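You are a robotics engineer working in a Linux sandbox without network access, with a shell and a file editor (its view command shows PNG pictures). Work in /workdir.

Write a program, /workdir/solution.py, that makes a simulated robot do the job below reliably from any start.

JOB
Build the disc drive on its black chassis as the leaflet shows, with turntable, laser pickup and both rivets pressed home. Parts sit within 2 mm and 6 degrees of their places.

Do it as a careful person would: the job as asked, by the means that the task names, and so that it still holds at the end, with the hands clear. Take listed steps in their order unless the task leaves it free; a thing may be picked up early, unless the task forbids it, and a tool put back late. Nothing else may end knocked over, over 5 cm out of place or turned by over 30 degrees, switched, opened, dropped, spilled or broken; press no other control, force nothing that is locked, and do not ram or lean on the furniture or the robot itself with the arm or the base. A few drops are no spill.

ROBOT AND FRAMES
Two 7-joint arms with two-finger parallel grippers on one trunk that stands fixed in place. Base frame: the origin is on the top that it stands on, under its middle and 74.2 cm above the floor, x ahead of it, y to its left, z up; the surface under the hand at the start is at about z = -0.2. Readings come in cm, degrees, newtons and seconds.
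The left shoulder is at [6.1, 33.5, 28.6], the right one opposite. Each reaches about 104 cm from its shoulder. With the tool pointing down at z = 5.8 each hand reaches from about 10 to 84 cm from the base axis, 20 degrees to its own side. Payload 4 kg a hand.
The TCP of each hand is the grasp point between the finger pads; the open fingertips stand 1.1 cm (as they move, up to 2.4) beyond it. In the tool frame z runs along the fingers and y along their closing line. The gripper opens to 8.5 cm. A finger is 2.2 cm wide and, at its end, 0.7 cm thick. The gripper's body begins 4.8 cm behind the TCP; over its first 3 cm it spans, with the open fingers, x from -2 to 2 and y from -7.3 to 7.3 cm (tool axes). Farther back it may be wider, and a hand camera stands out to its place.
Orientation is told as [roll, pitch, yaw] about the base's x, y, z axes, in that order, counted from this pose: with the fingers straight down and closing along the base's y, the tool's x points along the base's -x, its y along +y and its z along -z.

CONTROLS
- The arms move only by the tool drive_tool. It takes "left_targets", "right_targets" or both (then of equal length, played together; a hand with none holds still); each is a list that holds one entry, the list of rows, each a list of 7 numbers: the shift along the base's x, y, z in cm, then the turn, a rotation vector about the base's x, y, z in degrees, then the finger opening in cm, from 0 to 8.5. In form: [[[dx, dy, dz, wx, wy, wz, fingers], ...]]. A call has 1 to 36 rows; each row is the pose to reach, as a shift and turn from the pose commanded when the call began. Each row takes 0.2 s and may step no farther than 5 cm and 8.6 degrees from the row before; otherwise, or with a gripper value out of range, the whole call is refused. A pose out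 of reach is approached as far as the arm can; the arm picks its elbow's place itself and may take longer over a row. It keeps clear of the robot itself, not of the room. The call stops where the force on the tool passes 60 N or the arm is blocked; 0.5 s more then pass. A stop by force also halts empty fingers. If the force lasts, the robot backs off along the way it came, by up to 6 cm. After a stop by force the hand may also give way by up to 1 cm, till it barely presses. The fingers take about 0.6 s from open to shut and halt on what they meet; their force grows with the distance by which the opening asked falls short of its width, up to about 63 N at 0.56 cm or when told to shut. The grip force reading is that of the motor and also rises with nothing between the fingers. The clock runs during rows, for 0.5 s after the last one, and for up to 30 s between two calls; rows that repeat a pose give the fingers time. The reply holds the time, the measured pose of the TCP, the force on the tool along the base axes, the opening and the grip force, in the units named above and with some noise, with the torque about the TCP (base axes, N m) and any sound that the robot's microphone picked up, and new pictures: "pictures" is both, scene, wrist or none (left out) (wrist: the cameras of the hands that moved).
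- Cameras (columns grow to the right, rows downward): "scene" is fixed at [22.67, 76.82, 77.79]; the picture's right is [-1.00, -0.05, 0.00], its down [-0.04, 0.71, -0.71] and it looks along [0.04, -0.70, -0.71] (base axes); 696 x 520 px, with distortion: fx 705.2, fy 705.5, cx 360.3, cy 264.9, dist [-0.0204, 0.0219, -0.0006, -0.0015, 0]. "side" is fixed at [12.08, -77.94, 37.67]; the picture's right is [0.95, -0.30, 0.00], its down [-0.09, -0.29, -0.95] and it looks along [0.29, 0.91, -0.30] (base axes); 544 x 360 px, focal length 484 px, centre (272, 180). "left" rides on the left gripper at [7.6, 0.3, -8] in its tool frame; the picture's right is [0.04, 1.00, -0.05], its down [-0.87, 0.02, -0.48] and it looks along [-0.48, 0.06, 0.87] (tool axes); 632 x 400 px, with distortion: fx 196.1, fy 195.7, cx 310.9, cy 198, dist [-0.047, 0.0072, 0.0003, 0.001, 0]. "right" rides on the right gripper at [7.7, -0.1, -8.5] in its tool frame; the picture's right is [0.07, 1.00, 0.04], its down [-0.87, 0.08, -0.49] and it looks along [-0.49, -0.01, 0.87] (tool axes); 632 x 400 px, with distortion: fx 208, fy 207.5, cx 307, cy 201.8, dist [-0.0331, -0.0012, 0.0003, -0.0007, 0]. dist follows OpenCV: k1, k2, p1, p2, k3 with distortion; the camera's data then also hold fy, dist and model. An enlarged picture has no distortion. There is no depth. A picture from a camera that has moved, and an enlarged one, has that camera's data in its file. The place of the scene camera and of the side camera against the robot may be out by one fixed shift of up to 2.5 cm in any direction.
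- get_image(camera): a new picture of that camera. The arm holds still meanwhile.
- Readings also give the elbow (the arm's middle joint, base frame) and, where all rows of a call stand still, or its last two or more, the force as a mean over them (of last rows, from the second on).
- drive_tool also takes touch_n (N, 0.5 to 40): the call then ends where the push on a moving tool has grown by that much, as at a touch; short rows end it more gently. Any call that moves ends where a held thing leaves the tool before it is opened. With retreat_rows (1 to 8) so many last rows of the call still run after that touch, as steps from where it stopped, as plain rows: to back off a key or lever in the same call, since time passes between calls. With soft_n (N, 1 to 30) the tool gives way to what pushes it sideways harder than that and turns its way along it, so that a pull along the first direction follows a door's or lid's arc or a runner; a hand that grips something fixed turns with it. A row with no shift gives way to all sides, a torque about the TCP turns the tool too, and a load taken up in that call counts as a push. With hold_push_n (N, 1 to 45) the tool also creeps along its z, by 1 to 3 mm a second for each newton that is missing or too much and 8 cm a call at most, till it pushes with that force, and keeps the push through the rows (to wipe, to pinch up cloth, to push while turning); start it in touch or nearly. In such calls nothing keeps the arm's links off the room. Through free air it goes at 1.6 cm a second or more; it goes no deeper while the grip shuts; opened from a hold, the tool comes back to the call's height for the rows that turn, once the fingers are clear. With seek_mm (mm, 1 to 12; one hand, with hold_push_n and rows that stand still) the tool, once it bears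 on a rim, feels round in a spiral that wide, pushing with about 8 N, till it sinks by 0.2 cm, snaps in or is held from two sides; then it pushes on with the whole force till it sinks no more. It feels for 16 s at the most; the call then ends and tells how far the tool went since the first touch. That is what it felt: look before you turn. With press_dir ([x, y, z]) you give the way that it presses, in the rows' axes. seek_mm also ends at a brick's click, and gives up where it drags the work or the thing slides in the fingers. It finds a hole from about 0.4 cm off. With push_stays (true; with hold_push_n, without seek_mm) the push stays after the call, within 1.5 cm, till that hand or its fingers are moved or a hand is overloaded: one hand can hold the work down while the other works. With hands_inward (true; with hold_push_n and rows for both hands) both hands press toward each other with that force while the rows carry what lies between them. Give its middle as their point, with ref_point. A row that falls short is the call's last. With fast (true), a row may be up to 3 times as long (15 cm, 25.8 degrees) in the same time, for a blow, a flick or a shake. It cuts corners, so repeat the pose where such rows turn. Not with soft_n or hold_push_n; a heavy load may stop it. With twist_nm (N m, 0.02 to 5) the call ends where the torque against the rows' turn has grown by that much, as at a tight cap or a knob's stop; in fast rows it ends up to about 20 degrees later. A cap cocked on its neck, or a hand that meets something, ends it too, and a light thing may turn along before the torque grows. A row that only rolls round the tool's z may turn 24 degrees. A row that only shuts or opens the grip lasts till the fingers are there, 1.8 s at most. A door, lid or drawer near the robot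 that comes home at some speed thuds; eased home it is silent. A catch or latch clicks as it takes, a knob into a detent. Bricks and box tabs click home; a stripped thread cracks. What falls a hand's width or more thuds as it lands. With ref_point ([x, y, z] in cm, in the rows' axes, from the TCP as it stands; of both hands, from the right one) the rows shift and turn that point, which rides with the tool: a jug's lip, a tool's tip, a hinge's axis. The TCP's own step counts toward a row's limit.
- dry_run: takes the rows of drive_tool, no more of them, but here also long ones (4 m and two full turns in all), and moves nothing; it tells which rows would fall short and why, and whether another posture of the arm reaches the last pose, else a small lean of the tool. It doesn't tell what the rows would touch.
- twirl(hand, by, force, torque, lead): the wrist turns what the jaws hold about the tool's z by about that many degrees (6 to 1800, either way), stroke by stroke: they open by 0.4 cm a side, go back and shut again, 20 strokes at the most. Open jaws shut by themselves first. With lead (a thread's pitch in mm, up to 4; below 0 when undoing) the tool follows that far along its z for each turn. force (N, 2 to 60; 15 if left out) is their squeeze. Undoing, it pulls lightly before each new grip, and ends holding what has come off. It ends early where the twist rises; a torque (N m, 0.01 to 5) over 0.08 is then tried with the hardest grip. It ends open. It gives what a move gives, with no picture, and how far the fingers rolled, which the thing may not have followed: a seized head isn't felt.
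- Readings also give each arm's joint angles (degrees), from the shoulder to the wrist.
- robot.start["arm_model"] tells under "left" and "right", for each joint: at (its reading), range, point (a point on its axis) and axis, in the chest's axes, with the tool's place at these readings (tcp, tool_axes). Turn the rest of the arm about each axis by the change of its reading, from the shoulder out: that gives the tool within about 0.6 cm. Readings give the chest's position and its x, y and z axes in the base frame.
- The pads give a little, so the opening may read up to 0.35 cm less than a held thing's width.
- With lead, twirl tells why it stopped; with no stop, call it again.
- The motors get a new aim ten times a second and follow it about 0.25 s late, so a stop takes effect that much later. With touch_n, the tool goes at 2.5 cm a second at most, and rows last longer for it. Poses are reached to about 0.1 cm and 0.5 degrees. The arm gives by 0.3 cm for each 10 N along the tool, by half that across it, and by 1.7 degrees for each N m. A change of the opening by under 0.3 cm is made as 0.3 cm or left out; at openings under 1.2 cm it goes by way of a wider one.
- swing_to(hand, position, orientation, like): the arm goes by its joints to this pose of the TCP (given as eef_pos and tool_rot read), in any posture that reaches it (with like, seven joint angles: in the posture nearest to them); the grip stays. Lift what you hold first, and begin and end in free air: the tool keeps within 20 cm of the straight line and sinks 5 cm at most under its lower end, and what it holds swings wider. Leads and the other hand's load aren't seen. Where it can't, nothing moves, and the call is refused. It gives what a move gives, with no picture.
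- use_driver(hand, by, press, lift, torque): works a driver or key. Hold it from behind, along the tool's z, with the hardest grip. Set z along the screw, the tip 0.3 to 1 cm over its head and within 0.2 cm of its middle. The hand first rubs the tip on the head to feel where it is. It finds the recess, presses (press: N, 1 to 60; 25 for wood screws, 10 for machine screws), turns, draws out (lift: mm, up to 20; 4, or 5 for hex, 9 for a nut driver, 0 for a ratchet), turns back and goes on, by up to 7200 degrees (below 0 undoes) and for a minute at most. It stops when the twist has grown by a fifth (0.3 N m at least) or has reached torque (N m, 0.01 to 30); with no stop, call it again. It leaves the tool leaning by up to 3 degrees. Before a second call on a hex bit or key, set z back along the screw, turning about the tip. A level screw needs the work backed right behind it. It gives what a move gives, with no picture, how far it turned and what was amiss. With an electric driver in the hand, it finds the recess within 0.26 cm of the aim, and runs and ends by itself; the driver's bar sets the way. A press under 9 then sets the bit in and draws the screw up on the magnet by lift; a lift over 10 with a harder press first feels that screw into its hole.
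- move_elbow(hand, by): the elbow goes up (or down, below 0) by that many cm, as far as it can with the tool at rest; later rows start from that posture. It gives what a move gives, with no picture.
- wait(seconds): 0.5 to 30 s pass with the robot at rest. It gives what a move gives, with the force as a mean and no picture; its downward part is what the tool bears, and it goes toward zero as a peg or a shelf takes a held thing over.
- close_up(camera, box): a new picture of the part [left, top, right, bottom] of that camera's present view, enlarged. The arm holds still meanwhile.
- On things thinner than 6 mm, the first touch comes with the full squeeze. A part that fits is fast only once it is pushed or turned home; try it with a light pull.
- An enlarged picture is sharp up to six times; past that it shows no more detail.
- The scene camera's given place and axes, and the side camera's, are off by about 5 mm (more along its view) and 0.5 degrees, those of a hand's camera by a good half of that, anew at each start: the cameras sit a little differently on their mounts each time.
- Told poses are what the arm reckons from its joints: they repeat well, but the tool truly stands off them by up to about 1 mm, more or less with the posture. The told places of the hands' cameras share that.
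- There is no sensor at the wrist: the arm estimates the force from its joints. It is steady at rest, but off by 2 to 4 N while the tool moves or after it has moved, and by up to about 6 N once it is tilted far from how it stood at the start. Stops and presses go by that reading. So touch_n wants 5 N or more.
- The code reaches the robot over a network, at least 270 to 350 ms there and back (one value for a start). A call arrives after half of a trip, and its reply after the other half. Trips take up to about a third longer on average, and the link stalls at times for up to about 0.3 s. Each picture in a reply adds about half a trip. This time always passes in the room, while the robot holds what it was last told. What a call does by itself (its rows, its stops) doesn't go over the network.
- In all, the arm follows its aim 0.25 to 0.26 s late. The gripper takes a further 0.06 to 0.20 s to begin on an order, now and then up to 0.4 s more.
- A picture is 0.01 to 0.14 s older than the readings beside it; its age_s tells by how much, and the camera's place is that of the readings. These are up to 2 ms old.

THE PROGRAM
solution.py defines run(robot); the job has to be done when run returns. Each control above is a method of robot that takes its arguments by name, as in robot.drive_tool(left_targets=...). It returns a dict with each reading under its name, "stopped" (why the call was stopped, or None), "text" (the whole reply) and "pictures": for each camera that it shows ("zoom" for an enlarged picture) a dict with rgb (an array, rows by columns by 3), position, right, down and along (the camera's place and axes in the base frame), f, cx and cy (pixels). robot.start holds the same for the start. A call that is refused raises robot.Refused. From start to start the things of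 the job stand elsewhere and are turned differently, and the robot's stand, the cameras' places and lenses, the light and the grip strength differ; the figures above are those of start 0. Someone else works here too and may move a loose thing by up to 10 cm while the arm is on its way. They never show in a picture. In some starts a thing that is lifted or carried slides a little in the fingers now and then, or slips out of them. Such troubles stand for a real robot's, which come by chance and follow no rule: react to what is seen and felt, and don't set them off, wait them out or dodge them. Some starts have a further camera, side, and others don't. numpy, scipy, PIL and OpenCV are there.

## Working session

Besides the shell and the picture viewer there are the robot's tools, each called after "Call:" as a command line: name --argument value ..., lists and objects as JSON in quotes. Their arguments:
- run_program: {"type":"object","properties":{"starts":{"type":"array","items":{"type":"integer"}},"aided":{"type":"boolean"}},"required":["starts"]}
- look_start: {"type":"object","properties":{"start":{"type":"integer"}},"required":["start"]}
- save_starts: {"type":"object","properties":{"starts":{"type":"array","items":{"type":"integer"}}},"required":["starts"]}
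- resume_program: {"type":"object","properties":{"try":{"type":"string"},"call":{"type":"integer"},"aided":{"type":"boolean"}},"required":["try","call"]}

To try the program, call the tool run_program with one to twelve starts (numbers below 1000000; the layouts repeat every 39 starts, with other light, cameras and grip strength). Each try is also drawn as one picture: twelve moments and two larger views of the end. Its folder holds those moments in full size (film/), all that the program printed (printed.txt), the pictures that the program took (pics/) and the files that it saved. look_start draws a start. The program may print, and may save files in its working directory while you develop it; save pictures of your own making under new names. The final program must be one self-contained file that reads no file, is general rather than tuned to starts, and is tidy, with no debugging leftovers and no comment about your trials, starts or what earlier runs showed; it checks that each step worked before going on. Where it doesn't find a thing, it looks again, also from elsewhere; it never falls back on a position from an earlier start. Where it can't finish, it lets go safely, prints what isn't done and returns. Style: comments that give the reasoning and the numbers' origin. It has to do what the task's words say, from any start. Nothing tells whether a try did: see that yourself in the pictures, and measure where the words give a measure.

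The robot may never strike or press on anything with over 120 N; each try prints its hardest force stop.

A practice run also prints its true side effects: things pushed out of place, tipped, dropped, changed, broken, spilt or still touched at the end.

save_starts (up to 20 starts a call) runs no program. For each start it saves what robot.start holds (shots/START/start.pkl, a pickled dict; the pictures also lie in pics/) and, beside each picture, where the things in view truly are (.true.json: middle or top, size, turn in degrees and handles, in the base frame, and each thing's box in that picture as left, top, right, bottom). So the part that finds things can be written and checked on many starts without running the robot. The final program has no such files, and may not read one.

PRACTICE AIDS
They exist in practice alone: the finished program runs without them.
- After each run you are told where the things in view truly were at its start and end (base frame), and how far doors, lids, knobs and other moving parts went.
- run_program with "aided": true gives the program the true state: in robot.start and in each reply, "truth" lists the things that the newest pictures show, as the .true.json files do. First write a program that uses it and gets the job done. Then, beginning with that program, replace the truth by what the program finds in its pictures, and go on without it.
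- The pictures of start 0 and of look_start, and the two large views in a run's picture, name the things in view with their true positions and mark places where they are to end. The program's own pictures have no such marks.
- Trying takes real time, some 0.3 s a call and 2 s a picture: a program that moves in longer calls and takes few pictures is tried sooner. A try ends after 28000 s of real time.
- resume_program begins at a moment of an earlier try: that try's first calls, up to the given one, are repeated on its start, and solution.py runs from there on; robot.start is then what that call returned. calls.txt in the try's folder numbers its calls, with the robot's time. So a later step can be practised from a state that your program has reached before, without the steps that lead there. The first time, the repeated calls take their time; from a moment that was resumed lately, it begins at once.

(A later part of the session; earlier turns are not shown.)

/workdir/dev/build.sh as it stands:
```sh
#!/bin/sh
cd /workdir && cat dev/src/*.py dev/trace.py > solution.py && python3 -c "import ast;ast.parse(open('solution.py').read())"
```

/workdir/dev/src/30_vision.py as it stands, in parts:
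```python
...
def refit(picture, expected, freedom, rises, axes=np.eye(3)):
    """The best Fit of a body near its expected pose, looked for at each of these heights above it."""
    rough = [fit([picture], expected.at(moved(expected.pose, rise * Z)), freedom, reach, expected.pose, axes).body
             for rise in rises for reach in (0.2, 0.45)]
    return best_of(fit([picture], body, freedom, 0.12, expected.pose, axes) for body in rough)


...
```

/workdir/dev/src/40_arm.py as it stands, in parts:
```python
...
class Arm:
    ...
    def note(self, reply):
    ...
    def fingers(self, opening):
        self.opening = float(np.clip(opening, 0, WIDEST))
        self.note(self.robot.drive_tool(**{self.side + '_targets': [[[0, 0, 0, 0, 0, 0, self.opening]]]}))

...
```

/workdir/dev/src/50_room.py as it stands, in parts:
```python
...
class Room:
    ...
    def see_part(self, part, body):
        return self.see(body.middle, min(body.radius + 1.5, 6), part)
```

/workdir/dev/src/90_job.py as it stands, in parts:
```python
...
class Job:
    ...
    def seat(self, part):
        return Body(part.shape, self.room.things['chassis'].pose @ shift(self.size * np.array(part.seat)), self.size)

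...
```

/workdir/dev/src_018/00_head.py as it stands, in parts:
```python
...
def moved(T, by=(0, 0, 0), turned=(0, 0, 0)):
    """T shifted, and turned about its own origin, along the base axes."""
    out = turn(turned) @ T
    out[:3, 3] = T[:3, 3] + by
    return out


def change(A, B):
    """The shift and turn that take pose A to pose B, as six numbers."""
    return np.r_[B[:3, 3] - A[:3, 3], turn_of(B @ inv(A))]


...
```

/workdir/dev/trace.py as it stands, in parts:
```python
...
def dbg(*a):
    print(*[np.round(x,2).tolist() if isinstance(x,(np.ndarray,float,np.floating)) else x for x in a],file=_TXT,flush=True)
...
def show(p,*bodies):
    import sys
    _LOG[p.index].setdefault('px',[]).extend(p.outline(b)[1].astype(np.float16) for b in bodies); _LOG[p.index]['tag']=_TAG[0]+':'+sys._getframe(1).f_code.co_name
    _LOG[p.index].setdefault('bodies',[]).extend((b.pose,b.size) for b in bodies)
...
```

```bash
cd /workdir && cat dev/src/70_survey.py; cat dev/resume.py dev/x_ins.py; cat dev/riv dev/span dev/seg dev/lg; cat dev/trace.py
```

```text
# ------------------------------------------------------------------------------------------------
# Finding the parts
# ------------------------------------------------------------------------------------------------

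# Middles of the pictures that cover the board and its surroundings, in the chassis's frame.
TILES = [(-27, 8), (-27, -13), (-9, -13), (-9, 8), (9, 8), (9, -13), (27, -13), (27, 8)]
MORE_TILES = [(x, y) for x in (-36, -18, 0, 18, 36) for y in (12, -3, -20)]


def convincing(found, part, picture):
    """Whether a Fit shows this part: enough of its outline is there, round the right colour.
    Grey tells little, so a grey part has to show more edges, unless its coloured mark shows."""
    if found.rim < 0.42:
        return False
    body = found.body
    picture = picture.facing(body.middle, 1.5 * body.radius, COARSE if part.shape.toothed else 15)
    _, pixels, _, outer = picture.outline(body)
    if outer.sum() < 8:
        return False
    middle = picture.project(body.middle)
    inside, outside = (picture.colour(middle + k * (pixels[outer] - middle)) for k in (0.75, 1.3))
    marked = part.mark and passes_for(picture.colour(picture.project(body.world(part.mark[1])) + 2 * circle(8)), part.mark[0])
    return (found.score > (12 if part.colour != 'grey' else 25 if marked else 45 * np.sqrt(part.shape.radius))
            and passes_for(inside, part.colour) and (part.colour != 'white' or inside.sum() > 1.1 * outside.sum()))


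def stood(body, level, eye):
    """A body slid along the line of sight from eye till it stands on this level."""
    sight = eye - body.middle
    return body.at(moved(body.pose, sight * (level - body.lowest) / sight[2]))


class Survey:
    """Keeps track of where the loose parts lie."""

    def __init__(self, room):
        self.room = room
        self.loose = list(PARTS)
        self.lost_at = {}
        self.failed_from = []       # where the camera was when an inspection last failed
        self.size = room.things['chassis'].size

    def missing(self):
        return [part for part in self.loose if part not in self.room.things]

    def behind(self, picture, pixel):
        """Where a pixel's ray first meets a known thing, and that thing's name; None for the top."""
        points = picture.on_plane(pixel, np.outer(self.room.table + np.arange(10, -0.01, -0.1), Z))
        hits = [(np.argmax(inside), name) for name, body in self.room.things.items()
                if (inside := body.distance(points, 0.1) < 0.05).any()]
        index, name = min(hits, key=lambda hit: hit[0], default=(-1, None))
        return points[index], name

    def unclaimed(self, part, body, eye):
        """Whether a body that was seen from eye is more than a second sight of a known thing."""
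        points = body.middle + 0.7 * (body.world(body.shape.points[::5]) - body.middle)
        beyond = body.middle + 4 * unit(body.middle - eye)
        for name, other in self.room.things.items():
            if name in PARTS and (name.like(part) or name in self.loose) and other.hides(beyond[None], eye):
                return False
            if name != 'board' and (other.distance(points, 0.1) < 0).mean() > 0.3:
                return False
        return True

    def scan(self, point, radius, any_way=False):
        """Looks for the missing parts within radius of a point. With any_way they may also have fallen:
        on any face, and onto the assembly."""
        picture = self.room.see(point, radius + 1.5)
        per_cm = picture.pixels_per_cm(point)
        finds = []

        def look_for(parts, foot, reach):
            for i, part in enumerate(parts):
                if not any(part.like(other) for other in parts[:i]):
                    found = recognise(picture, part.shape, self.size, foot, reach, any_way)
                    if convincing(found, part, picture):
                        finds.append((found.score, part, stood(found.body, foot[2], picture.eye)))

        look_for([part for part in self.missing() if part.shape.radius > 4], point, radius)
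        for pixel in spots(picture, 0.6 * per_cm) + spots(picture, 1.5 * per_cm):
            foot, name = self.behind(picture, pixel)
            beside = any(body.hides(foot[None], picture.eye, 0.3) for body in picture.blockers)
            if norm(foot - point) > radius or name in ('leaflet', 'stands', *self.loose) or beside and not any_way:
                continue
            colour = picture.colour(pixel + 0.45 * per_cm * circle(16))
            look_for([part for part in self.missing() if part.shape.radius < 4
                      and (part.colour == 'grey' or passes_for(colour, part.colour))], foot, 1.2)
        # A hub can pass for a small part, so the fit that explains more takes a place first.
        for _, kind, body in sorted(finds, key=lambda find: -find[0]):
            part = next((part for part in self.missing() if part.like(kind)), None)
            if part and self.unclaimed(part, body, picture.eye):
                self.room.things[part] = body

    def sweep(self, points, radius, any_way=False, wanted=PARTS):
        """Scans round one point after another till none of the wanted parts is missing."""
        for point in points:
            if not set(wanted) & set(self.missing()):
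                return
            try:
                if not self.room.in_view(point, 3.2 * radius):
                    self.room.view_from(point, 3.2 * radius)
            except Trouble:
                continue
            self.scan(point, radius, any_way)

    def on_board(self, tiles):
        return [apply(self.room.things['board'].pose, (x, y, 0)) for x, y in tiles]

    def take_stock(self):
        """Finds all loose parts afresh."""
        for part in self.loose:
            self.room.things.pop(part, None)
        way = 1 if self.room.arm.side == 'left' else -1
        self.sweep(self.on_board(TILES[::way]), 14)
        self.sweep(self.on_board(MORE_TILES[::-way]), 12, any_way=True)

    def search(self, part):
        """Finds a part that has fallen or been moved, and its neighbours: first near where it last was,
        then everywhere."""
        if part in self.lost_at:
            foot = np.r_[self.lost_at[part][:2], self.room.things['board'].pose[2, 3]]
            for radius in 7, 13:
                self.sweep([foot], radius, True, self.lost_at)
            self.sweep(foot + np.c_[6 * circle(4), [0] * 4], 8, True, self.lost_at)
        if part in self.missing():
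            self.take_stock()
        if part in self.missing():
            raise Trouble('the %s is nowhere to be seen' % part.name)

    def lose(self, part, point):
        """Forgets where a part is; and those near it, which it or the fingers may have shifted."""
        things = self.room.things
        for other in self.loose:
            if other is part or other in things and things[other].distance(point[None])[0] < 4:
                things.pop(other, None)
                self.lost_at[other] = point

    def grounded(self, pictures, body, part):
        """Sets a body on the surface that it nearly lies on, and flat if it nearly is, or if nothing
        could prop it up. Pictures tell distance and tilt least well, and this takes that doubt out."""
        room, points = self.room, body.world(body.shape.points)
        board = room.things['board']
        over_board = np.mean(board.distance(points * (1, 1, 0) + room.table * Z) < 0.01)
        level = board.pose[2, 3] if over_board > 0.5 else room.table
        if (abs(room.things['chassis'].local(body.middle)[:2]) < (10.5, 6.5)).all():
            level += self.size * FLOOR
        propped = 0 < over_board < 0.75 or room.space(points, part).min() < 0.2
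        flat = angle(body.axis, body.levelled().axis) < (13 / body.radius if propped else 15) and abs(body.lowest - level) < 0.6
        if flat:
            body = body.levelled()
        elif propped:
            level = min(level, room.table, key=lambda level: abs(level - body.lowest))
        if body.lowest > room.table and abs(body.lowest - level) > (0.25 if propped and not flat else 0.7):
            return body
        tilt = 0.02 if flat else 1
        return fit(pictures, stood(body, level, pictures[0].eye), (0.3, 0.3, 0.002, tilt, tilt, 3), 0.12).body

    def inspect(self, part):
        """Measures how a part lies, from close by and from two sides."""
        room = self.room
        if part in self.missing():
            self.search(part)
        body, pictures = room.things[part], []
        freedom = (0.7, 0.7, 0.7, *[20 / body.radius] * 3)
        while len(pictures) < 2:
            room.view_from(body.middle, 19 + body.radius, unlike=[picture.eye for picture in pictures] or self.failed_from)
            picture = room.see(body.middle, body.radius + 2.5, part)
            if pictures:
                found = triangulate(pictures[0], picture, body, freedom)
            else:
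                foot = picture.on_plane(picture.project(body.middle), body.lowest * Z)
                found = best_of([home_in([picture], body, freedom),
                                 recognise(picture, part.shape, self.size, foot, 2, part in self.lost_at)])
            pictures.append(picture)
            dbg('inspect', found.match, found.rim, found.score)
            if not (convincing(found, part, picture) if len(pictures) == 1 else found.match > 0.4):
                show(picture, found.body)
                self.failed_from = [picture.eye for picture in pictures]
                self.lose(part, body.middle)
                raise Trouble("the %s isn't where it was" % part.name)
            body = found.body
        self.failed_from = []
        room.things[part] = self.grounded(pictures, body, part)
        return room.things[part]
# resume.py EXPERIMENT.py RUN:call ... : solution.py that restores the room at those moments and calls experiment(job, part)
exec(open('dev/lib.py').read())
import re
S={}
for a in sys.argv[2:]:
    run,call=a.split(':'); call=int(call); L=[z for z in pickle.load(open(f'runs/{run}/log.pkl','rb'))]; txt=open(f'runs/{run}/log.txt',errors='ignore').read()
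    clock=[float(l.split()[1]) for l in open(f'runs/{run}/calls.txt') if l.split() and l.split()[0]==str(call)][0]
    B=[z for z in L if z['n']<=call]; ch=[z for z in B if 'refit' in z['tag']][-1]['bodies'][0]
    h=[z for z in B if 'in_hand' in z['tag']][-1]; sides={}; gains={}; side=None
    for l in txt.split('\n'):
        m=re.match(r'  #(\d+) \S+ ([lr]) ',l)
        if m: side=m.group(2); n=int(m.group(1)); 
        if m and n<=call: act=side
        if l.startswith('lay_out'): gains[side]=eval(l[l.rindex('['):])
    S[clock]=dict(ch=ch[0].tolist(),size=float(ch[1]),held=(inv(h['pose'])@h['bodies'][0][0]).tolist(),part=B[-1]['tag'].split(':')[0],side=act,gains=gains,mounts={z['side'][0]:z['mount'].tolist() for z in L})
os.system('sh dev/build.sh')
open('solution.py','a').write('\n_S=%r\n'%S+open(sys.argv[1]).read()+'''
def _run(robot):
    s=_S[min(_S,key=lambda c:abs(c-robot.start['clock']))]; room=Room(robot)
    for a in room.arms:
        a.mount=np.array(s['mounts'][a.side[0]]); a.gains=np.array(s['gains'][a.side[0]]); a.opening=a.width
    arm=room.arm=room.arms[s['side']=='l']; lay_out(room,Body(CHASSIS,np.array(s['ch']),s['size']))
    room.things['leaflet']=Body(LEAFLET_BULK,behind_board(room)@shift((5,0,0)))
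    job=Job(room); part=[p for p in PARTS if p.name==s['part']][0]; _TAG[0]=part.name
    for p in PARTS[:PARTS.index(part)]:
        job.survey.loose.remove(p); room.things[p]=job.seat(p)
        if p.shape is BRIDGE: room.things['chassis']=Body(CHASSIS.joined(room.things.pop(p).shape,p.seat),room.things['chassis'].pose,s['size'])
    if arm.holding: arm.held=Body(part.shape,np.array(s['held']),s['size']); arm.opening=s['size']*1.6-0.12 if part.soft else arm.width-0.4
    experiment(job,part)
''')
def experiment(job,part):
    arm=job.room.arm; goals=seat_goals(part,job.seat(part)); dbg('== rivet x 0' if part.shape is RIVET else '== x x 0')
    job.in_hand(part,ON_THE_WAY,1.05); dbg('contact',*job.off_seat(part,arm.load)); arm.straight(moved(arm.pose,1.4*Z),0.5)
    entry=job.size*part.entry
    for off in (0,0),(0.1,0),(0,0.1),(-0.1,0),(0,-0.1),(0.18,0),(0,0.18):
        job.in_hand(part,ON_THE_WAY,1.05); job.refit_chassis(part)
        goal=moved(job.seat_for(part,arm.load).pose@inv(arm.held.pose),(*off,0)); dbg('OFFSET',off)
        arm.settle(moved(goal,(entry+0.3)*Z),0.05); dbg('RESULT',job.lower(part,goal,0.6,0.15),arm.force)
        arm.straight(moved(goal,goals.hover*Z),0.6)
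#!/bin/sh
# riv BATCH : rivet digest
for r in /workdir/runs/$1*; do echo "$(basename $r | cut -c10-): $(/workdir/dev/lg $(basename $r) | awk '/^  #/{n=$1} /^==/{d=($0~/rivet/); if(d)printf "| %s%s ",substr($2,1,1),$NF} d&&/^plan/{printf "%s%s%d/%d ",($2=="True"?"I":"S"),substr($4,1,1),$5,$6} d&&/^nudge/{printf "N "} d&&/^down/{printf "d%s ",$4} d&&/^load/{printf "F%s,%s,%s ",$2,$3,$4} d&&/^sought/{printf "seek "} d&&/^behold/{printf "b%s/%s ",$2,$7} d&&/heard/{printf "H "} d&&/^TROUBLE/{printf "T%s ",n}' | cut -c1-${2:-600})"; done
#!/bin/sh
/workdir/dev/lg $1 | awk -v a=$2 -v b=$3 '/^  #/{n=substr($1,2)+0} n>=a&&n<=b' | grep -av '^grounded' | sed "s/ q \[[^]]*\]//; s/ [0-9]*\/[0-9]*s / /; s/'press_dir[^}]*//; s/ drive / /" | cut -c1-${4:-170}
#!/bin/sh
# seg RUN 'from' 'to' : digest of a log section (only touch/grip moves)
/workdir/dev/lg $1 | awk -v a="^== $2" -v b="^== $3" '$0~b{p=0} $0~a{p=1} p' | grep -av '^grounded\|^chassis' | awk '/^  #/{n=$1; if(!/touch|seek|hold_push|stopped/)next} /^inspect/{printf "i(%s %s %s) ",$2,$3,$4; next} /^in hand/{printf "h(%s %s %s %s %s) ",$3,$6,$7,$8,$9$10; next} /^(plan|TROUBLE|behold|half)/{$0=$0" "n} {print}' | sed "s/ q \[[^]]*\]//; s/{'touch_n': 7} //; s/{'hold_push[^}]*}/PUSH/; s/ [0-9]*\/[0-9]*s / /; s/ drive [0-9]* / /" | cut -c1-${4:-230}
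#!/bin/sh
# lg RUN : compact log
sed 's/, / /g; s/-0\.0\([] ]\)/0\1/g; s/\.0\([] ]\)/\1/g; s/stopped in row \([0-9]*\) ([a-z]* hand): the force on the tool changed[^{]*/TOUCH /' /workdir/runs/$1/log.txt | grep -v '^left_\|^right_\|^chest'


# ---- dev tracing (not part of the final program) ----
import pickle as _pickle, time as _time
_LOG=[]; _TXT=open('log.txt','w'); _T0=_time.time()
def dbg(*a):
    print(*[np.round(x,2).tolist() if isinstance(x,(np.ndarray,float,np.floating)) else x for x in a],file=_TXT,flush=True)
class _Tr:
    def __init__(s,r): s.r=r; s.start=r.start; s.Refused=r.Refused; s.n=0; s.clock=0
    def __getattr__(s,k):
        def f(**kw):
            try: r=getattr(s.r,k)(**kw)
            except s.Refused as e: dbg('   REFUSED',k,e); raise
            s.n+=1
            if k in('close_up','get_image'): return r
            if k=='dry_run': dbg('  #%d dry'%s.n,r['text'][:300]); return r
            h=kw.get('hand') or ('left' if 'left_targets' in kw else 'right'); rows=kw.get(h+'_targets',[[[]]])[0]; s.clock=r['clock']
            ex={a:b for a,b in r.items() if not a.startswith(('left','right','chest','text','clock','pictures','truth','stopped','stops so'))}
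            dbg('  #%d %.0f/%.0fs'%(s.n,r['clock'],_time.time()-_T0),h[0],k[:5],len(rows),{a:b for a,b in kw.items() if 'targets' not in a and a!='hand'} or '',r[h+'_eef_pos'],r[h+'_tool_rot'],'F',r[h+'_force'],'w',r[h+'_width'],r[h+'_gripper_force'],'q',[int(v) for v in r[h+'_joint angles']],(r['stopped'] or '')[:160],ex or '')
            return r
        return f
_look=Arm.look
def _look2(self,point,radius,*a,**k):
    p=_look(self,point,radius,*a,**k)
    if p is not None:
        p.index=len(_LOG)
        _LOG.append(dict(n=self.robot.n,side=self.side,pose=self.pose,told=self.told_mount,mount=self.mount,f=p.f,centre=p.centre,png=cv2.imencode('.png',p.rgb)[1],width=self.width,point=np.array(point),tag=_TAG[0]))
    return p
def show(p,*bodies):
    import sys
    _LOG[p.index].setdefault('px',[]).extend(p.outline(b)[1].astype(np.float16) for b in bodies); _LOG[p.index]['tag']=_TAG[0]+':'+sys._getframe(1).f_code.co_name
    _LOG[p.index].setdefault('bodies',[]).extend((b.pose,b.size) for b in bodies)
_att=Job.bring
def _att2(self,part,*a,**k): _TAG[0]=part.name; return _att(self,part,*a,**k)
Job.bring=_att2
_gr=Survey.grounded
def _gr2(self,pics,body,*a,**k):
    b=_gr(self,pics,body,*a,**k); dbg('grounded',change(body.pose,b.pose))
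    for p in pics: show(p,b)
    return b
Survey.grounded=_gr2
_sc=Survey.scan
def _sc2(self,*a,**k):
    m=self.missing(); t=_time.time(); _sc(self,*a,**k); dbg('scan',a[0],a[1:],'%.0fs'%(_time.time()-t),[(p.name,self.room.things[p].middle.round(1).tolist()) for p in m if p in self.room.things])
Survey.scan=_sc2
_lo=lay_out
def lay_out(room,c): dbg('lay_out',c.pose[:3,3],heading(c.pose[:3,0]),round(c.size,4),change(room.arm.told_mount,room.arm.mount),room.arm.gains); _lo(room,c)
_fl=find_leaflet
def find_leaflet(room): _fl(room); b=room.things['leaflet']; dbg('leaflet',b.shape is LEAFLET_BULK,room.things['chassis'].local(b.pose[:3,3]),b.size)
_TAG=['']
Arm.look=_look2
_run=run
def run(robot):
    try: _run(_Tr(robot))
    finally: _pickle.dump(_LOG,open('log.pkl','wb'))
```

```bash
cd /workdir && dev/riv 019 900; dev/riv 018 600; dev/riv 016 600
```

```text
117: | r0 Ir16/71 d0.61 F[-1.7,-1.6,4.7] b0.66/0.49 H b0.65/0.04 | f0 Sr0/6 Ir49/41 d0.94 F[-0.3,-1.6,5] b0.71/1.2 b0.61/1.11 H b0.53/-0.24 
118: | r0 Ir9/77 d0.44 F[1.1,-2.2,6.3] b0.73/0.28 H b0.55/0.1 | f0 Sr21/6 Ir9/77 d0.63 F[1.5,-2.7,3.2] b0.68/0.6 H b0.63/0.01 
121: | r0 Ir34/65 T#391 | r1 Sr17/0 Ir10/77 d0.61 F[0.7,-1.6,2.4] b0.64/0.54 H b0.63/0.11 | f0 Il16/72 d0.56 F[-0.4,3.3,3.8] b0.7/0.42 H b0.67/-0.04 
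122: | r0 Ir16/78 d0.92 d0.84 F[1.2,-0.5,7.1] b0/0 b0.29/-0.88 b0/-1.09 T#358 | r1 Sr15/0 Ir11/78 d0.89 F[-1.1,1,7.1] b0.23/0.52 b0.19/-0.9 b0.09/-0.08 T#402 | r2 Sl60/0 Ir11/77 d0.89 F[-1.5,-0.6,6.3] b0.23/0.38 b0.12/-0.01 b0.14/-0.13 T#491 | r3 Sr0/30 Sr0/30 Sr0/30 Sr0/30 T#555 | r4 Sr0/30 Sr0/30 Sr0/30 Sr0/30 T#617 | r5 Sr0/30 Sr0/30 Sl24/6 Sl54/6 T#717 | r6 Sr11/12 Sr12/12 Sr12/12 Sl5/6 T#786 | r7 Sl6/6 Sl0/0 Sl6/6 Sl0/0 T#849 | r8 Ir12/78 d0.87 F[0.6,0.7,8.4] b0.25/0.19 b0.1/0.14 b0.11/0.48 T#916 | r9 Sr0/0 Ir12/78 d0.9 F[-1,-0.5,7.1] b0.45/0.26 b0.4/-0.3 b0.14/0.15 T#960 | r10 Il27/0 d1.11 d0.6 F[-1.6,2.2,8.6] b0.71/0.55 H b0.72/-0.06 | f0 Sl2/0 Il18/71 d0.89 F[0.2,-0.3,6.4] b0.25/0.52 b0.16/0.64 b0.11/0.68 T#1040 | f1 Il61/29 d0.88 F[0,1.1,7.3] b0.1/0.67 b0.08/0.75 b0.11/0.29 T#1079 | f2 Sl6/24 Il52/35 d0.9 F[-1,1.8,7.2] b0.19/0.11 b0.17/0.72 b0.16/0.91 T#1134 | f3 Il60/29 d0.91 F[-0.4
124: | r0 Ir15/72 d1.35 d0.86 F[0.5,-1.8,5] b0.67/0.7 H b0.68/0.12 | f0 Sr6/6 Ir21/66 d1.21 d1.03 F[-0.2,-1,7.8] b0.56/0.91 b0.22/1.84 b0.42/0.83 b0.41/0.9 T#439 | f1 Ir0/0 d0.63 F[0.3,-0.5,5.3] b0.7/0.51 H b0.59/-0.14 
125: | r0 Il24/72 d1.56 d0.8 F[1,-1.7,3.5] b0.72/0.69 H b0.71/-0.11 | f0 Sr48/12 Ir11/77 d0.51 F[0,0.2,3.4] b0.68/0.49 H b0.65/-0.18 
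130: | r0 Ir14/77 d0.84 F[-0.3,-0.8,4.5] b0.48/0.79 H b0.63/0.04 | f0 Il15/72 d0.89 F[-0.7,1.1,8.3] b0.69/0.73 H b0.66/0.01 
131: | r0 Sl6/6 Il51/36 d0.99 F[-1.7,0.5,7.9] b0.23/-0.17 b0.12/-0.41 b0.11/0.01 T#373 | r1 Il19/18 d0.62 F[-1.3,5.5,9.1] b0.65/0.54 H b0.67/-0.09 | f0 Ir12/71 d1.18 d1.15 d1.16 seek F[1.6,0.8,1.5] b0.55/0.39 H b0.7/-0.05 
136: | r0 Ir13/77 d0.78 F[-1.4,-0.2,7.1] b0.2/-0.12 b0.13/-0.21 b0.21/0.36 T#367 | r1 Ir65/24 T#383 | r2 Ir15/71 d0.79 F[-0.6,-1.4,7.7] b0.67/0.75 H b0.67/-0.03 | f0 Il15/72 d0.93 F[1.3,0.8,6.9] b0.15/-0.71 b0.14/-0.72 b0.07/0.06 T#466 | f1 Sl1/0 Il21/66 d0.86 F[1.9,2.8,5.5] b0.62/0.68 b0.1/0.07 b0.04/-0.63 b0.13/0.05 T#522 | f2 Sl0/0 T#543 | f3 Il11/77 d1.05 d0.98 d0.98 seek F[-2.3,-0.6,4] b0.68/0.37 H b0.66/-0.01 
147: | r0 Sr8/6 Il10/78 d0.76 F[-1,0.2,8.7] b0.58/0.56 H b0.71/0 | f0 Ir19/71 T#465 | f1 Ir17/71 d1.19 d0.82 F[-1.8,-2.1,5.7] b0.47/1.13 b0.72/0.76 H b0.71/-0.02 
87: | r0 Sr15/0 Ir13/77 d0.95 F[-0.4,-1.6,6.6] b0.68/0.99 H b0.69/-0.05 | f0 Il46/41 T#396 | f1 Sl6/6 T#413 | f2 Sr27/12 T#487 | f3 Sr17/18 T#502 | f4 Sr23/6 T#517 | f5 Sr18/18 T#536 | f6 Il46/41 T#567 | f7 Sl7/6 T#582 | f8 Sl4/6 T#657 | f9 Sl9/12 T#671 | f10 Sl3/6 T#685 
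98: | r0 Il9/78 d0.82 F[-2,1,10.1] b0.16/1.08 b0.15/0.37 b0.18/0.49 T#459 | r1 Il24/72 d0.9 F[0,0.5,1.3] b0.19/1.08 b0.26/-0.87 b0.15/-0.16 T#485 | r2 Sl9/6 Il18/65 d1.08 d1.06 d1.03 seek T#574 | r3 Il16/71 d0.81 F[-1.7,0.7,4.6] b0/0 b0.6/0.83 H b0.61/-0.22 | f0 T#617 | f1 T#622 | f2 Sl15/0 Ir15/71 d0.88 F[0,-0.1,5.4] b0/-0.18 b0.2/0.11 b0.15/0.46 T#706 | f3 Ir54/35 d0.96 F[0.5,-0.9,7.5] b0.66/1.01 H b0.67/0.02 
101: 
107: 
108: 
79: | r0 Ir10/78 d0.63 b0.63/0.58 H b0.67/-0.02 | f0 Sr18/18 Ir11/78 d0.7 b0.52/0.73 H b0.66/-0.07 
80: | r0 Ir65/23 d0.77 b0.59/0.65 H b0.68/-0.18 | f0 N Il52/36 d0.79 b0.67/0.78 H b0.56/-0.34 
81: | r0 Sl16/18 Il10/78 d0.68 b0.56/0.54 H b0.63/0.06 | f0 Ir11/77 d0.64 b0.61/0.53 H b0.61/0 
87: | r0 Sl0/0 Il16/72 T#404 | r1 Il23/66 T#412 | r2 Sl9/6 T#442 | r3 T#447 | r4 T#453 | r5 Il51/36 d1.59 T#499 | r6 T#504 
89: | r0 Ir21/66 d0.67 b0.59/0.69 H b0.62/-0.15 | f0 Sr3/6 Ir12/78 d0.48 b0.65/0.56 H 
90: | r0 Ir12/78 T#388 | r1 Ir60/30 d0.85 b0.62/0.86 H b0.66/-0.26 | f0 N Sr0/0 Ir53/35 d0.89 b0.67/0.87 H b0.58/-0.3 
91: | r0 Ir13/77 d0.77 b0.49/0.82 H b0.67/0.02 | f0 Il21/65 d0.84 b0.7/0.79 H b0.63/-0.41 b0.56/-0.23 
97: 
98: | r0 Il10/78 d1.1 d1.04 d1.02 seek b0.12/0.8 b0.1/0.61 b0.17/0.18 T#464 | r1 T#470 | r2 Sl3/12 Il11/78 d1.02 d1.03 d1.04 seek b0.55/0.58 H b0.69/0.01 | f0 T#566 | f1 T#570 | f2 T#607 | f3 T#612 | f4 T#617 | f5 T#655 | f6 T#660 
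102: | r0 Il22/72 d1.27 d1.23 d0.85 b0.63/0.71 H b0.66/0 | f0 Sl24/6 Sr60/30 T#507 | f1 Sr66/24 Ir23/66 d0.83 b0.63/0.84 H b0.65/-0.23 
84: | r0 Ir16/72 T#364 | r1 Ir16/72 T#376 | r2 N Sl4/0 Ir10/78 d0.54 b0.6/0.4 H b0.68/-0.03 | f0 Sr12/12 Ir25/66 d0.79 b0.58/0.72 H b0.65/-0.07 
88: | r0 Ir13/77 d0.63 b0.65/0.59 H b0.75/0.02 | f0 Sr5/30 Ir24/65 d0.77 b0.62/0.72 H b0.6/-0.24 
```

```bash
cd /workdir && dev/seg 019_start122 'rear rivet 0' 'zzz' 200 | cut -c1-200 | head -150
```

```text
== rear rivet 0
i(0.69 0.83 48.35) i(0.66 0.78 79.01) lies [29.9 12.88 0.84] 94.3 0.84
plan True 27.33 right 16.3 78.09 0.69 #330
before grip 0.6 0.77 40.11 [-0.01 -0.02 -0.03 0 -0.04 -0.15]
  #336 r [31.35 12.7 2.88] [-0.1 -16.2 174.8] F [-0.1 0.2 -0.6] w 2.28 0  
gripped 1.24 1.22 27.0
h(0.47 [-0.07 0.04 0.01 -0.01-0.06) h(0.52 [-0.11 0.05 -0.11 -0.25-2.74) h(0.49 [0 0 0 -0.010) h(0.49 [0 0 -0.01 -0.010) h(0.6 [0.07 -0.13 -0.04 -3.02-1.46)   #346 r {'touch_n': 14} [34.43 -1.66 8.03]
down [-0.01 0.05 0.92 -0.29 -0.2 0.02] entry 1.24 lift 0.62
h(0.58 [0 0 0 00.01) h(0.58 [0 0 0.01 00) h(0.6 [0.04 -0.07 -0.07 -0.52-0.11)   #351 r {'touch_n': 14} [34.42 -1.64 8.06] [-0.7 74.2 117.7] F [-2.9 0.2 5.1] w 1.22 25.8  
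down [0.02 0.03 0.84 0.05 -0.21 -0.04] entry 1.24 lift 0.62
load [1.2 -0.5 7.1]
behold 0 0 0 [0 0 0 0 0 0] #354
behold 0.29 0.49 -6.42 [0.01 0 -0.88 -1.85 10.18 -0.08] #356
behold 0 0 0 [0 0 -1.09 4.42 -3.14 0] #358
TROUBLE the rear rivet didn't stay in its seat #358
== rear rivet 1
scan [35.41 -3.57 0.17] (7 True) 11s [('rear rivet' [38 -8.3 0.8])]
i(0.76 0.85 61.83) i(0.71 0.82 95.9) lies [38.03 -8.33 0.82] 88.13 0.89
plan False 17.17 right 15.11 0 0 #364
before grip 0.71 0.81 49.58 [0.02 -0.04 0.04 -0.01 0.01 -0.62]
  #369 r [38.25 -8.54 3.02] [-1.9 14.9 157.9] F [-0.6 0.4 -1.1] w 2.72 0  
gripped 2.19 2.21 27.1
h(0.69 [-0.05 -0.05 -0.02 0.02-0.01) h(0.64 [-0.05 -0.05 -0.04 0.60.12)   #374 r [30.25 14.31 2.89] [-0.2 -0.2 120.2] F [-0.2 1.4 1.3] w 2.21 27.3  
i(0.72 0.84 54.51) i(0.7 0.83 107.78) lies [29.8 14.95 0.8] 89.64 0.87
plan True 20.77 right 11.64 78 0.52 #379
before grip 0.75 0.93 67.8 [0.05 0.1 -0.02 -0.01 0.01 -0.15]
  #384 r [31.09 15.72 2.82] [0 -11.5 -149.9] F [1.3 0.6 0.1] w 2.21 0.1  
gripped 1.24 1.22 22.2
h(0.56 [-0.01 -0.03 -0.04 -0.020.03) h(0.62 [-0.04 -0.05 -0.04 -0.570.98) h(0.69 [0 0 0 00) h(0.68 [0 0 0 00) h(0.72 [0.01 -0.02 -0.05 0.510.26)   #394 r {'touch_n': 14} [34.63 -1.61 7.96] [0.2 78.5 1
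down [0.06 0.01 0.89 -0.26 -0.17 -0.13] entry 1.24 lift 0.52
load [-1.1 1 7.1]
behold 0.23 0.33 -9.25 [0 0 0.52 -0.4 -2.66 0.02] #397
behold 0.19 0.25 -26.65 [0.01 0 -0.9 -4.12 10.65 0] #399
behold 0.09 0.08 -59.02 [0 0 -0.08 -2.5 2.2 0] #402
TROUBLE the rear rivet didn't stay in its seat #402
== rear rivet 2
scan [36.64 -30.65 0.17] (14 False) 1s []
scan [15.69 -29.22 0.17] (14 False) 1s [('rear rivet' [12.8 -16.5 0.4])]
scan [16.92 -11.26 0.17] (14 False) 1s []
scan [37.87 -12.69 0.17] (14 False) 1s []
scan [39.09 5.27 0.17] (14 False) 1s []
scan [18.14 6.7 0.17] (14 False) 1s []
scan [19.37 24.66 0.17] (14 False) 1s []
scan [40.32 23.23 0.17] (14 False) 1s []
scan [44.92 31.93 0.17] (12 True) 1s []
scan [29.96 32.96 0.17] (12 True) 2s []
scan [12.99 34.11 0.17] (12 True) 3s []
scan [43.7 13.98 0.17] (12 True) 2s []
scan [28.73 15 0.17] (12 True) 4s []
scan [11.77 16.15 0.17] (12 True) 2s []
scan [42.47 -3.98 0.17] (12 True) 5s [('front rivet' [35.1 -2.5 6.3])]
i(0.74 0.96 67.97) i(0.72 0.93 131.16) lies [12.79 -16.47 0.4] 180 -0.0
plan False 22.06 left 60 0 0 #443
before grip 0.68 0.97 38.81 [0.03 -0.01 0.06 0.01 -0.02 0]
  #454 l [14.29 -16.73 1.69] [0 59.8 -11.3] F [-2 -1 0.2] w 2.28 0  
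gripped 1.24 1.22 23.9
h(0.63 [0.05 -0.06 0 0.010) h(0.67 [0.05 -0.06 0.03 0.14-0.04)   #459 l [26.99 -21.15 3.11] [0.1 0 0.2] F [-2.1 -0.6 -0.3] w 1.22 24.9  
i(0.69 0.9 57.42) i(0.72 0.88 124.95) lies [26.85 -21.15 0.8] 89.38 0.88
plan True 32.3 right 11.38 77.97 0.69 #464
before grip 0.73 0.92 65.14 [0.1 0.04 -0.02 0 0.03 -0.32]
  #473 r [28.81 -21 2.77] [-0.1 -11.5 -175.6] F [0.8 0.6 -1.1] w 2.28 0  
gripped 1.24 1.22 24.2
h(0.54 [-0.05 -0.01 -0.07 00.06) h(0.56 [-0.09 -0.02 -0.05 -0.111.43) h(0.66 [0 0 0 00) h(0.66 [0 0 0 00) h(0.66 [-0.01 0 -0.03 0.60.55)   #484 r {'touch_n': 14} [34.42 -1.69 8.49] [1.9 78.1 122.5] F 
down [0.04 0.02 0.89 -0.18 0.03 0.01] entry 1.24 lift 0.62
load [-1.5 -0.6 6.3]
behold 0.23 0.46 -5.76 [0 0 0.38 -0.39 -3.27 0] #487
behold 0.12 0.05 -39.45 [0 0 -0.01 -1.12 -0.46 0] #489
behold 0.14 0.14 -35.31 [0 0 -0.13 -2.44 2.69 0.01] #491
TROUBLE the rear rivet didn't stay in its seat #491
== rear rivet 3
scan [35.44 -3.52 0.17] (7 True) 5s [('rear rivet' [38 -4.2 1.3]) ('front rivet' [35.2 -2.5 6.4])]
i(0.63 0.84 48.38) i(0.68 0.91 123.29) lies [38.05 -4.2 1.26] 180 0.86
plan False 23.12 right 0 30 0 #497
before grip 0.77 0.92 73.04 [-0.01 -0.03 -0.01 -0.01 0.02 0]
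  #502 r [38.89 -4.32 2.76] [0 0 172.7] F [-0.3 0.4 0.2] w 2.24 0  
gripped 1.24 1.19 30.4
h(0.53 [-0.01 0.02 -0.02 00.02) h(0.57 [0.05 0.01 0 0.231.7)   #507 r [29.81 15.08 3.13] [0 29.8 180] F [-0.5 0.4 -1] w 1.19 30.8  
i(0.67 0.98 58.95) i(0.68 0.98 127.78) lies [30.39 14.99 1.26] 180 0.86
plan False 18.59 right 0 30 0 #512
before grip 0.77 0.91 73.97 [-0.02 -0.01 -0.03 0 0.02 0]
  #517 r [31.13 14.78 2.76] [0.2 -0.1 166.2] F [-0.5 0.2 0.2] w 2.24 0.1  
gripped 1.24 1.22 31.8
h(0.68 [0 -0.01 -0.03 00.03) h(0.67 [0.01 -0.01 -0.05 0.211.44)   #522 r [29.81 15.05 3.15] [-0.2 30.1 179.7] F [-0.5 -0.7 -1.5] w 1.22 30.8  
i(0.66 0.99 60.75) i(0.71 0.98 130.66) lies [30.52 15.05 1.26] 180 0.86
plan False 20.69 right 0 30 0 #527
before grip 0.74 0.88 67.17 [-0.02 0 -0.04 0 0.02 0]
  #532 r [31.35 15.05 2.76] [0.2 0 179.6] F [-0.3 0.8 -1.3] w 2.24 0.1  
gripped 1.24 1.22 31.4
h(0.7 [-0.02 -0.02 -0.01 00.03) h(0.71 [0.02 -0.02 0 0.011.1)   #538 r [29.78 15.02 3.11] [0 30.1 180] F [-1.3 0.2 -0.5] w 1.22 31.3  
i(0.69 0.99 60.65) i(0.7 0.97 132.53) lies [30.44 14.98 1.26] 180 0.86
plan False 21.05 right 0 30 0 #543
before grip 0.8 0.92 76.88 [-0.02 -0.03 -0.04 0.01 0.02 0]
  #548 r [31.26 14.64 2.71] [0 -0.1 156] F [-1.6 -0.1 -0.4] w 2.24 0.1  
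gripped 1.24 1.22 31.0
h(0.61 [-0.01 0.07 -0.01 00.02) h(0.64 [0.02 0.06 -0.01 0.341.16)   #553 r [29.81 15.01 3.14] [0 29.9 179.7] F [-2.4 -1.7 0.6] w 1.22 31.4  
TROUBLE the rear rivet doesn't come to lie handily #555
== rear rivet 4
i(0.67 0.99 60.29) i(0.69 0.98 130.17) lies [30.36 14.98 1.26] 180 0.86
plan False 22.42 right 0 30 0 #559
before grip 0.75 0.88 68.87 [0 0.01 -0.03 0 0.01 0]
  #564 r [31.14 15.42 2.72] [0 -0.1 -151.6] F [-0.5 -0.2 0.2] w 2.21 0.2  
gripped 1.24 1.22 22.4
h(0.63 [-0.02 0.01 -0.01 -0.010.02) h(0.68 [0.02 0.03 0 -0.521.15)   #569 r [29.79 15.02 3.09] [0.1 30.2 -180] F [-1.7 -0.9 -1.4] w 1.22 22.7  
i(0.67 0.98 56.14) i(0.7 0.98 131.93) lies [30.38 14.97 1.26] 180 0.86
plan False 18.9 right 0 30 0 #574
before grip 0.78 0.92 74.38 [-0.03 -0.03 -0.03 0.01 0.02 0]
  #579 r [31.06 14.49 2.78] [-0.2 0 146] F [-1.2 -0.3 -1] w 2.21 0  
gripped 1.24 1.22 21.4
h(0.59 [0.01 0.04 -0.01 0.010.02) h(0.62 [0.03 0.02 -0.01 0.531.11)   #585 r [29.86 15.06 3.14] [0.2 30 179.9] F [-1 -0.5 0.1] w 1.22 21.6  
i(0.67 0.98 58.38) i(0.68 0.97 125.6) lies [30.46 15.01 1.26] 180 0.86
plan False 21.4 right 0 30 0 #590
before grip 0.77 0.91 73.52 [0.01 -0.02 -0.04 0 0.02 0]
  #595 r [31.24 14.81 2.72] [-0.2 0 163.9] F [-1.3 1.3 -1.1] w 2.24 0  
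gripped 1.24 1.22 31.5
h(0.62 [-0.03 0.03 -0.01 0.010.02) h(0.64 [0 0.02 0 0.351.23)   #600 r [29.8 15.04 3.1] [0.3 30.1 -180] F [-1.2 0.1 -1.3] w 1.22 31.2  
i(0.65 0.99 60.38) i(0.69 0.98 131.81) lies [30.42 14.98 1.26] 180 0.86
plan False 22.35 right 0 30 0 #605
before grip 0.76 0.92 73.7 [0.01 -0.01 -0.03 0 0.01 0]
  #610 r [31.25 15.04 2.71] [0.2 -0.2 -172.3] F [-0.7 -0.4 -0.9] w 2.28 0  
gripped 1.24 1.22 23.7
h(0.74 [-0.04 -0.06 -0.01 -0.010.03) h(0.74 [-0.02 -0.05 -0.01 -0.221.01)   #615 r [29.79 15.05 3.12] [-0.2 30 179.7] F [-1.1 0.2 -1.6] w 1.22 23.5  
TROUBLE the rear rivet doesn't come to lie handily #617
== rear rivet 5
scan [36.64 -30.65 0.17] (14 False) 1s []
scan [15.69 -29.22 0.17] (14 False) 1s []
scan [16.92 -11.26 0.17] (14 False) 1s []
scan [37.87 -12.69 0.17] (14 False) 1s []
scan [39.09 5.27 0.17] (14 False) 1s [('rear rivet' [30.4 15 1.3])]
scan [18.14 6.7 0.17] (14 False) 1s []
scan [19.37 24.66 0.17] (14 False) 1s []
scan [40.32 23.23 0.17] (14 False) 1s []
scan [44.92 31.93 0.17] (12 True) 1s []
scan [29.96 32.96 0.17] (12 True) 2s []
scan [12.99 34.11 0.17] (12 True) 2s []
scan [43.7 13.98 0.17] (12 True) 2s []
scan [28.73 15 0.17] (12 True) 2s []
scan [11.77 16.15 0.17] (12 True) 1s []
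scan [42.47 -3.98 0.17] (12 True) 5s [('front rivet' [35.2 -2.5 6.4])]
i(0.69 0.98 64.38) i(0.72 0.98 138.31) lies [30.36 14.97 1.26] 180 0.86
plan False 18.2 right 0 30 0 #654
before grip 0.78 0.93 73.88 [0 0.03 -0.03 0.02 0.01 0]
  #659 r [30.97 14.46 2.74] [-0.1 0 139.3] F [-1.5 1 0.4] w 2.28 0.2  
gripped 1.24 1.19 28.7
h(0.62 [-0.01 0 -0.01 0.010.01) h(0.62 [0.01 -0.01 0 0.490.6)   #664 r [29.75 15.12 3.14] [0.1 30.2 -180] F [-1.7 0.3 0.4] w 1.19 28.2  
i(0.68 0.98 55.76) i(0.67 0.96 116.25) lies [30.43 15.06 1.26] 180 0.86
plan False 21.69 right 0 30 0 #669
before grip 0.75 0.89 68.75 [-0.02 -0.02 -0.04 0.01 0.01 0]
  #674 r [31.01 14.54 2.74] [0.3 0 137.8] F [-0.8 0.5 -0.8] w 2.28 0  
gripped 1.24 1.22 24.9
h(0.63 [0 0.05 -0.01 00.02) h(0.64 [0.01 0.04 -0.01 0.240.52)   #680 r [29.8 15.04 3.11] [0 29.9 -179.8] F [-2 0.5 -0.5] w 1.22 24.9  
```

```bash
cd /workdir && for r in runs/019_* runs/018_*; do echo "$(basename $r): $(dev/lg $(basename $r) | awk '/^==/{d=($0~/rivet/); if(d)printf "\n   %s%s ",substr($2,1,1),$NF} d&&/^down/{printf "d%s(l%s) ",$4,$NF} d&&/^load/{printf "F%s ",$4} d&&/^behold/{printf "b%s ",$7} d&&/^touched/{printf "T%s z%s ",$4,z; z0=z} /^  #/{match($0,/\[[-0-9.]+ [-0-9.]+ [-0-9.]+\]/); split(substr($0,RSTART+1,RLENGTH-2),a," "); z=a[3]} d&&/hold_push_n/&&!/seek/{match($0,/hold_push_n.: [0-9]+/); printf "%s:%.2f%s ",substr($0,RSTART+14,RLENGTH-14),z-z0,($0~/snap/?"S":"")} d&&/^pressed/{printf "P%s ",$4}' | grep ' T')"; done
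```

```text
019_start117:    r0 d0.61(l0.39) F4.7] b0.49 T0.7 z11.08 12:-12.04 22:-12.04 32:-12.04S P0.04 b0.04 
   f0 d0.94(l0.7) F5] b1.2 b1.11 T1.03 z11.4 12:-12.36 22:-12.36 32:-12.36S P0.05 b-0.24 
019_start118:    r0 d0.44(l0.17) F6.3] b0.28 T0.47 z9.21 12:-10.17S P0.14 b0.1 
   f0 d0.63(l0.52) F3.2] b0.6 T0.45 z9.18 12:-10.14S P0.03 b0.01 
019_start121:    r1 d0.61(l0.61) F2.4] b0.54 T0.55 z9.44 12:-10.40S P0.12 b0.11 
   f0 d0.56(l0.51) F3.8] b0.42 T0.35 z9.32 12:-10.28S P-0.07 b-0.04 
019_start122:    r10 d1.11(l0.17) d0.6(l0.17) F8.6] b0.55 T0.73 z9.72 12:-10.68 22:-10.68 32:-10.68S P0.05 b-0.06 
019_start124:    r0 d1.35(l0.69) d0.86(l0.69) F5] b0.7 T0.85 z11.16 12:-12.12 22:-12.12S P0.03 b0.12 
   f0 d1.21(l0.69) d1.03(l0.69) F7.8] b0.91 T1.19 z11.72 12:-12.68 22:-12.68 32:-12.68 39:-12.68 45:-12.68 P1.1 b1.84 b0.83 b0.9 
   f1 d0.63(l0.36) F5.3] b0.51 T0.6 z10.84 12:-11.80 22:-11.80S P0.04 b-0.14 
019_start125:    r0 d1.56(l0.68) d0.8(l0.68) F3.5] b0.69 T0.45 z10.32 12:-11.28S P0.03 b-0.11 
   f0 d0.51(l0.38) F3.4] b0.49 T0.52 z10.48 12:-11.44 22:-11.44S P-0.09 b-0.18 
019_start130:    r0 d0.84(l0.61) F4.5] b0.79 T0.85 z10.34 12:-11.30 22:-11.30S P0.09 b0.04 
   f0 d0.89(l0.61) F8.3] b0.73 T0.91 z10.47 12:-11.43 22:-11.43 32:-11.43S P0.14 b0.01 
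019_start131:    r1 d0.62(l0.19) F9.1] b0.54 T0.7 z10.06 12:-11.02 22:-11.02S P0.12 b-0.09 
   f0 d1.18(l0.19) d1.15(l0.19) d1.16(l0.19) F1.5] b0.39 T0.53 z10.11 12:-11.07 22:-11.07S P-0.01 b-0.05 
019_start136:    r2 d0.79(l0.53) F7.7] b0.75 T0.71 z10.06 12:-11.02 22:-11.02 32:-11.02S P0.03 b-0.03 
   f1 d0.86(l0.63) F5.5] b0.68 T1 z10.67 12:-11.63 22:-11.63 32:-11.63 39:-11.63 45:-11.63 P0.92 b0.07 b-0.63 b0.05 
   f3 d1.05(l0.53) d0.98(l0.53) d0.98(l0.53) F4] b0.37 T0.46 z9.89 12:-10.85 22:-10.85S P-0.05 b-0.01 
019_start147:    r0 d0.76(l0.35) F8.7] b0.56 T0.67 z10.3 12:-11.26 22:-11.26 32:-11.26S P-0.04 b0 
   f1 d1.19(l0.62) d0.82(l0.62) F5.7] b1.13 b0.76 T0.93 z10.56 12:-11.52 22:-11.52 32:-11.52S P-0.04 b-0.02 
019_start87:    r0 d0.95(l0.65) F6.6] b0.99 T0.9 z10.71 12:-11.67 22:-11.67 32:-11.67S P-0.03 b-0.05 
019_start98:    r3 d0.81(l0.66) F4.6] b0 b0.83 T1.08 z10.22 12:-11.18 22:-11.18 32:-11.18 39:-11.18S P-0.08 b-0.22 
   f3 d0.96(l0.66) F7.5] b1.01 T1.14 z10.21 12:-11.17 22:-11.17 32:-11.17S P0.06 b0.02 
018_start101: 
018_start107: 
018_start108: 
018_start79:    r0 d0.63(l0.34) b0.58 T0.62 z9.39 12:-10.35 22:-10.35S P0.02 b-0.02 
   f0 d0.7(l0.52) b0.73 T0.5 z9.35 12:-10.31 22:-10.31S P-0.06 b-0.07 
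018_start80:    r0 d0.77(l0.64) b0.65 T0.69 z9.85 12:-10.81 22:-10.81S P0.09 b-0.18 
   f0 d0.79(l0.64) b0.78 T0.59 z9.88 12:-10.84 22:-10.84S P0 b-0.34 
018_start81:    r0 d0.68(l0.36) b0.54 T0.64 z10.42 12:-11.38 22:-11.38S P0.05 b0.06 
   f0 d0.64(l0.36) b0.53 T0.63 z10.47 12:-11.43 22:-11.43S P0 b0 
018_start87: 
018_start89:    r0 d0.67(l0.65) b0.69 T0.58 z9.92 12:-10.88S P0.21 b-0.15 
   f0 d0.48(l0.37) b0.56 T0.06 z9.49 12:-10.45 22:-10.45 32:-10.45 41:-10.45 
018_start90:    r1 d0.85(l0.64) b0.86 T0.66 z9.64 12:-10.60 22:-10.60S P0.03 b-0.26 
   f0 d0.89(l0.64) b0.87 T0.97 z9.88 12:-10.84 22:-10.84 32:-10.84S P0.07 b-0.3 
018_start91:    r0 d0.77(l0.61) b0.82 T0.96 z10.48 12:-11.44 22:-11.44 32:-11.44S P0 b0.02 
   f0 d0.84(l0.61) b0.79 T0.71 z10.23 12:-11.19 22:-11.19 32:-11.19S P0 b-0.41 b-0.23 
018_start97: 
018_start98:    r2 d1.02(l0.37) d1.03(l0.37) d1.04(l0.37) b0.58 T0.66 z9.73 12:-10.69 22:-10.69 32:-10.69S P-0.01 b0.01 
```

```bash
cd /workdir && ls -d runs/02* ; dev/span 019_start122 386 398 220; cat > dev/x_unl.py <<'E'
def experiment(job,part):
    arm=job.room.arm; dbg('== rivet x 0')
    def look(tag):
        goal=job.seat(part); picture=job.room.see_part(part,goal)
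        found=refit(picture,goal,(0.1,0.1,0.5,5,5,1),np.arange(0,1.3,0.3)); show(picture,found.body); dbg(tag,found.match,change(goal.pose,found.body.pose))
    arm.command=moved(arm.pose,-0.33*Z); arm.readings=5
    def step(dz):
        arm.note(arm.robot.drive_tool(**{arm.side+'_targets':[[[0,0,dz,0,0,0,arm.opening]]*3]}))
    look('start'); step(0)
    for i in range(4): step(0.1); look('up')
    for i in range(6): step(-0.1); look('down')
    for i in range(6): step(0.1); look('up')
    arm.fingers(arm.width+1); look('open')
    step(3.5); look('lifted')
E
python dev/resume.py dev/x_unl.py 019_start122:394 019_start136:360
```

```text
runs/020_start136
runs/021_start122
runs/022_start136
runs/023_start122
  #387 r 3  [31.1 15.73 5.3] [0 -11.4 -149.9] F [0.1 0.8 0.3] w 1.22 21.7  
  #388 r 17  [34.43 2.16 10.7] [36.8 52.4 154] F [-2.4 0.6 -1.4] w 1.22 21.7  
  #389 r 8  [34.64 -1.64 9.33] [0.9 78.1 113.9] F [-2.4 1.5 -1.3] w 1.22 21.8  
  #390 r move_ 1 {'by': 3.208617302210378} [34.62 -1.66 9.32] [1.2 77.9 114.3] F [-3.4 0.8 0.5] w 1.22 21.8  
in hand 0.69 0.73 30.07 [0 0 0 0 0 0]
in hand 0.68 0.71 28.14 [0 0 0 0 0 0]
in hand 0.72 0.8 33.21 [0.01 -0.02 -0.05 0.51 0.26 0]
chassis 0.54 71.29 [-0.02 0 0 0.01 0.02 -0.04]
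  #393 r 2  [34.59 -1.59 8.62] [1.4 78 114.4] F [-3.3 1 0.4] w 1.22 21.6  
  #394 r 7 {'touch_n': 14} [34.63 -1.61 7.96] [0.2 78.5 113.1] F [-4.4 2 7.5] w 1.22 21.7  
down [0.06 0.01 0.89 -0.26 -0.17 -0.13] entry 1.24 lift 0.52
load [-1.1 1 7.1]
  #395 r 1  [34.62 -1.61 7.96] [-0.3 78.6 112.7] F [-2.5 2.4 6.8] w 1.22 22  
  #396 r 1  [34.6 -1.62 8.02] [-0.8 78.8 112.2] F [-3.3 1.3 0.5] w 2.24 0  
  #397 r 3  [34.5 -1.66 11.2] [-1.4 78.3 111.7] F [-3 0.8 -0.8] w 2.24 0.1  
behold 0.23 0.33 -9.25 [0 0 0.52 -0.4 -2.66 0.02]
```

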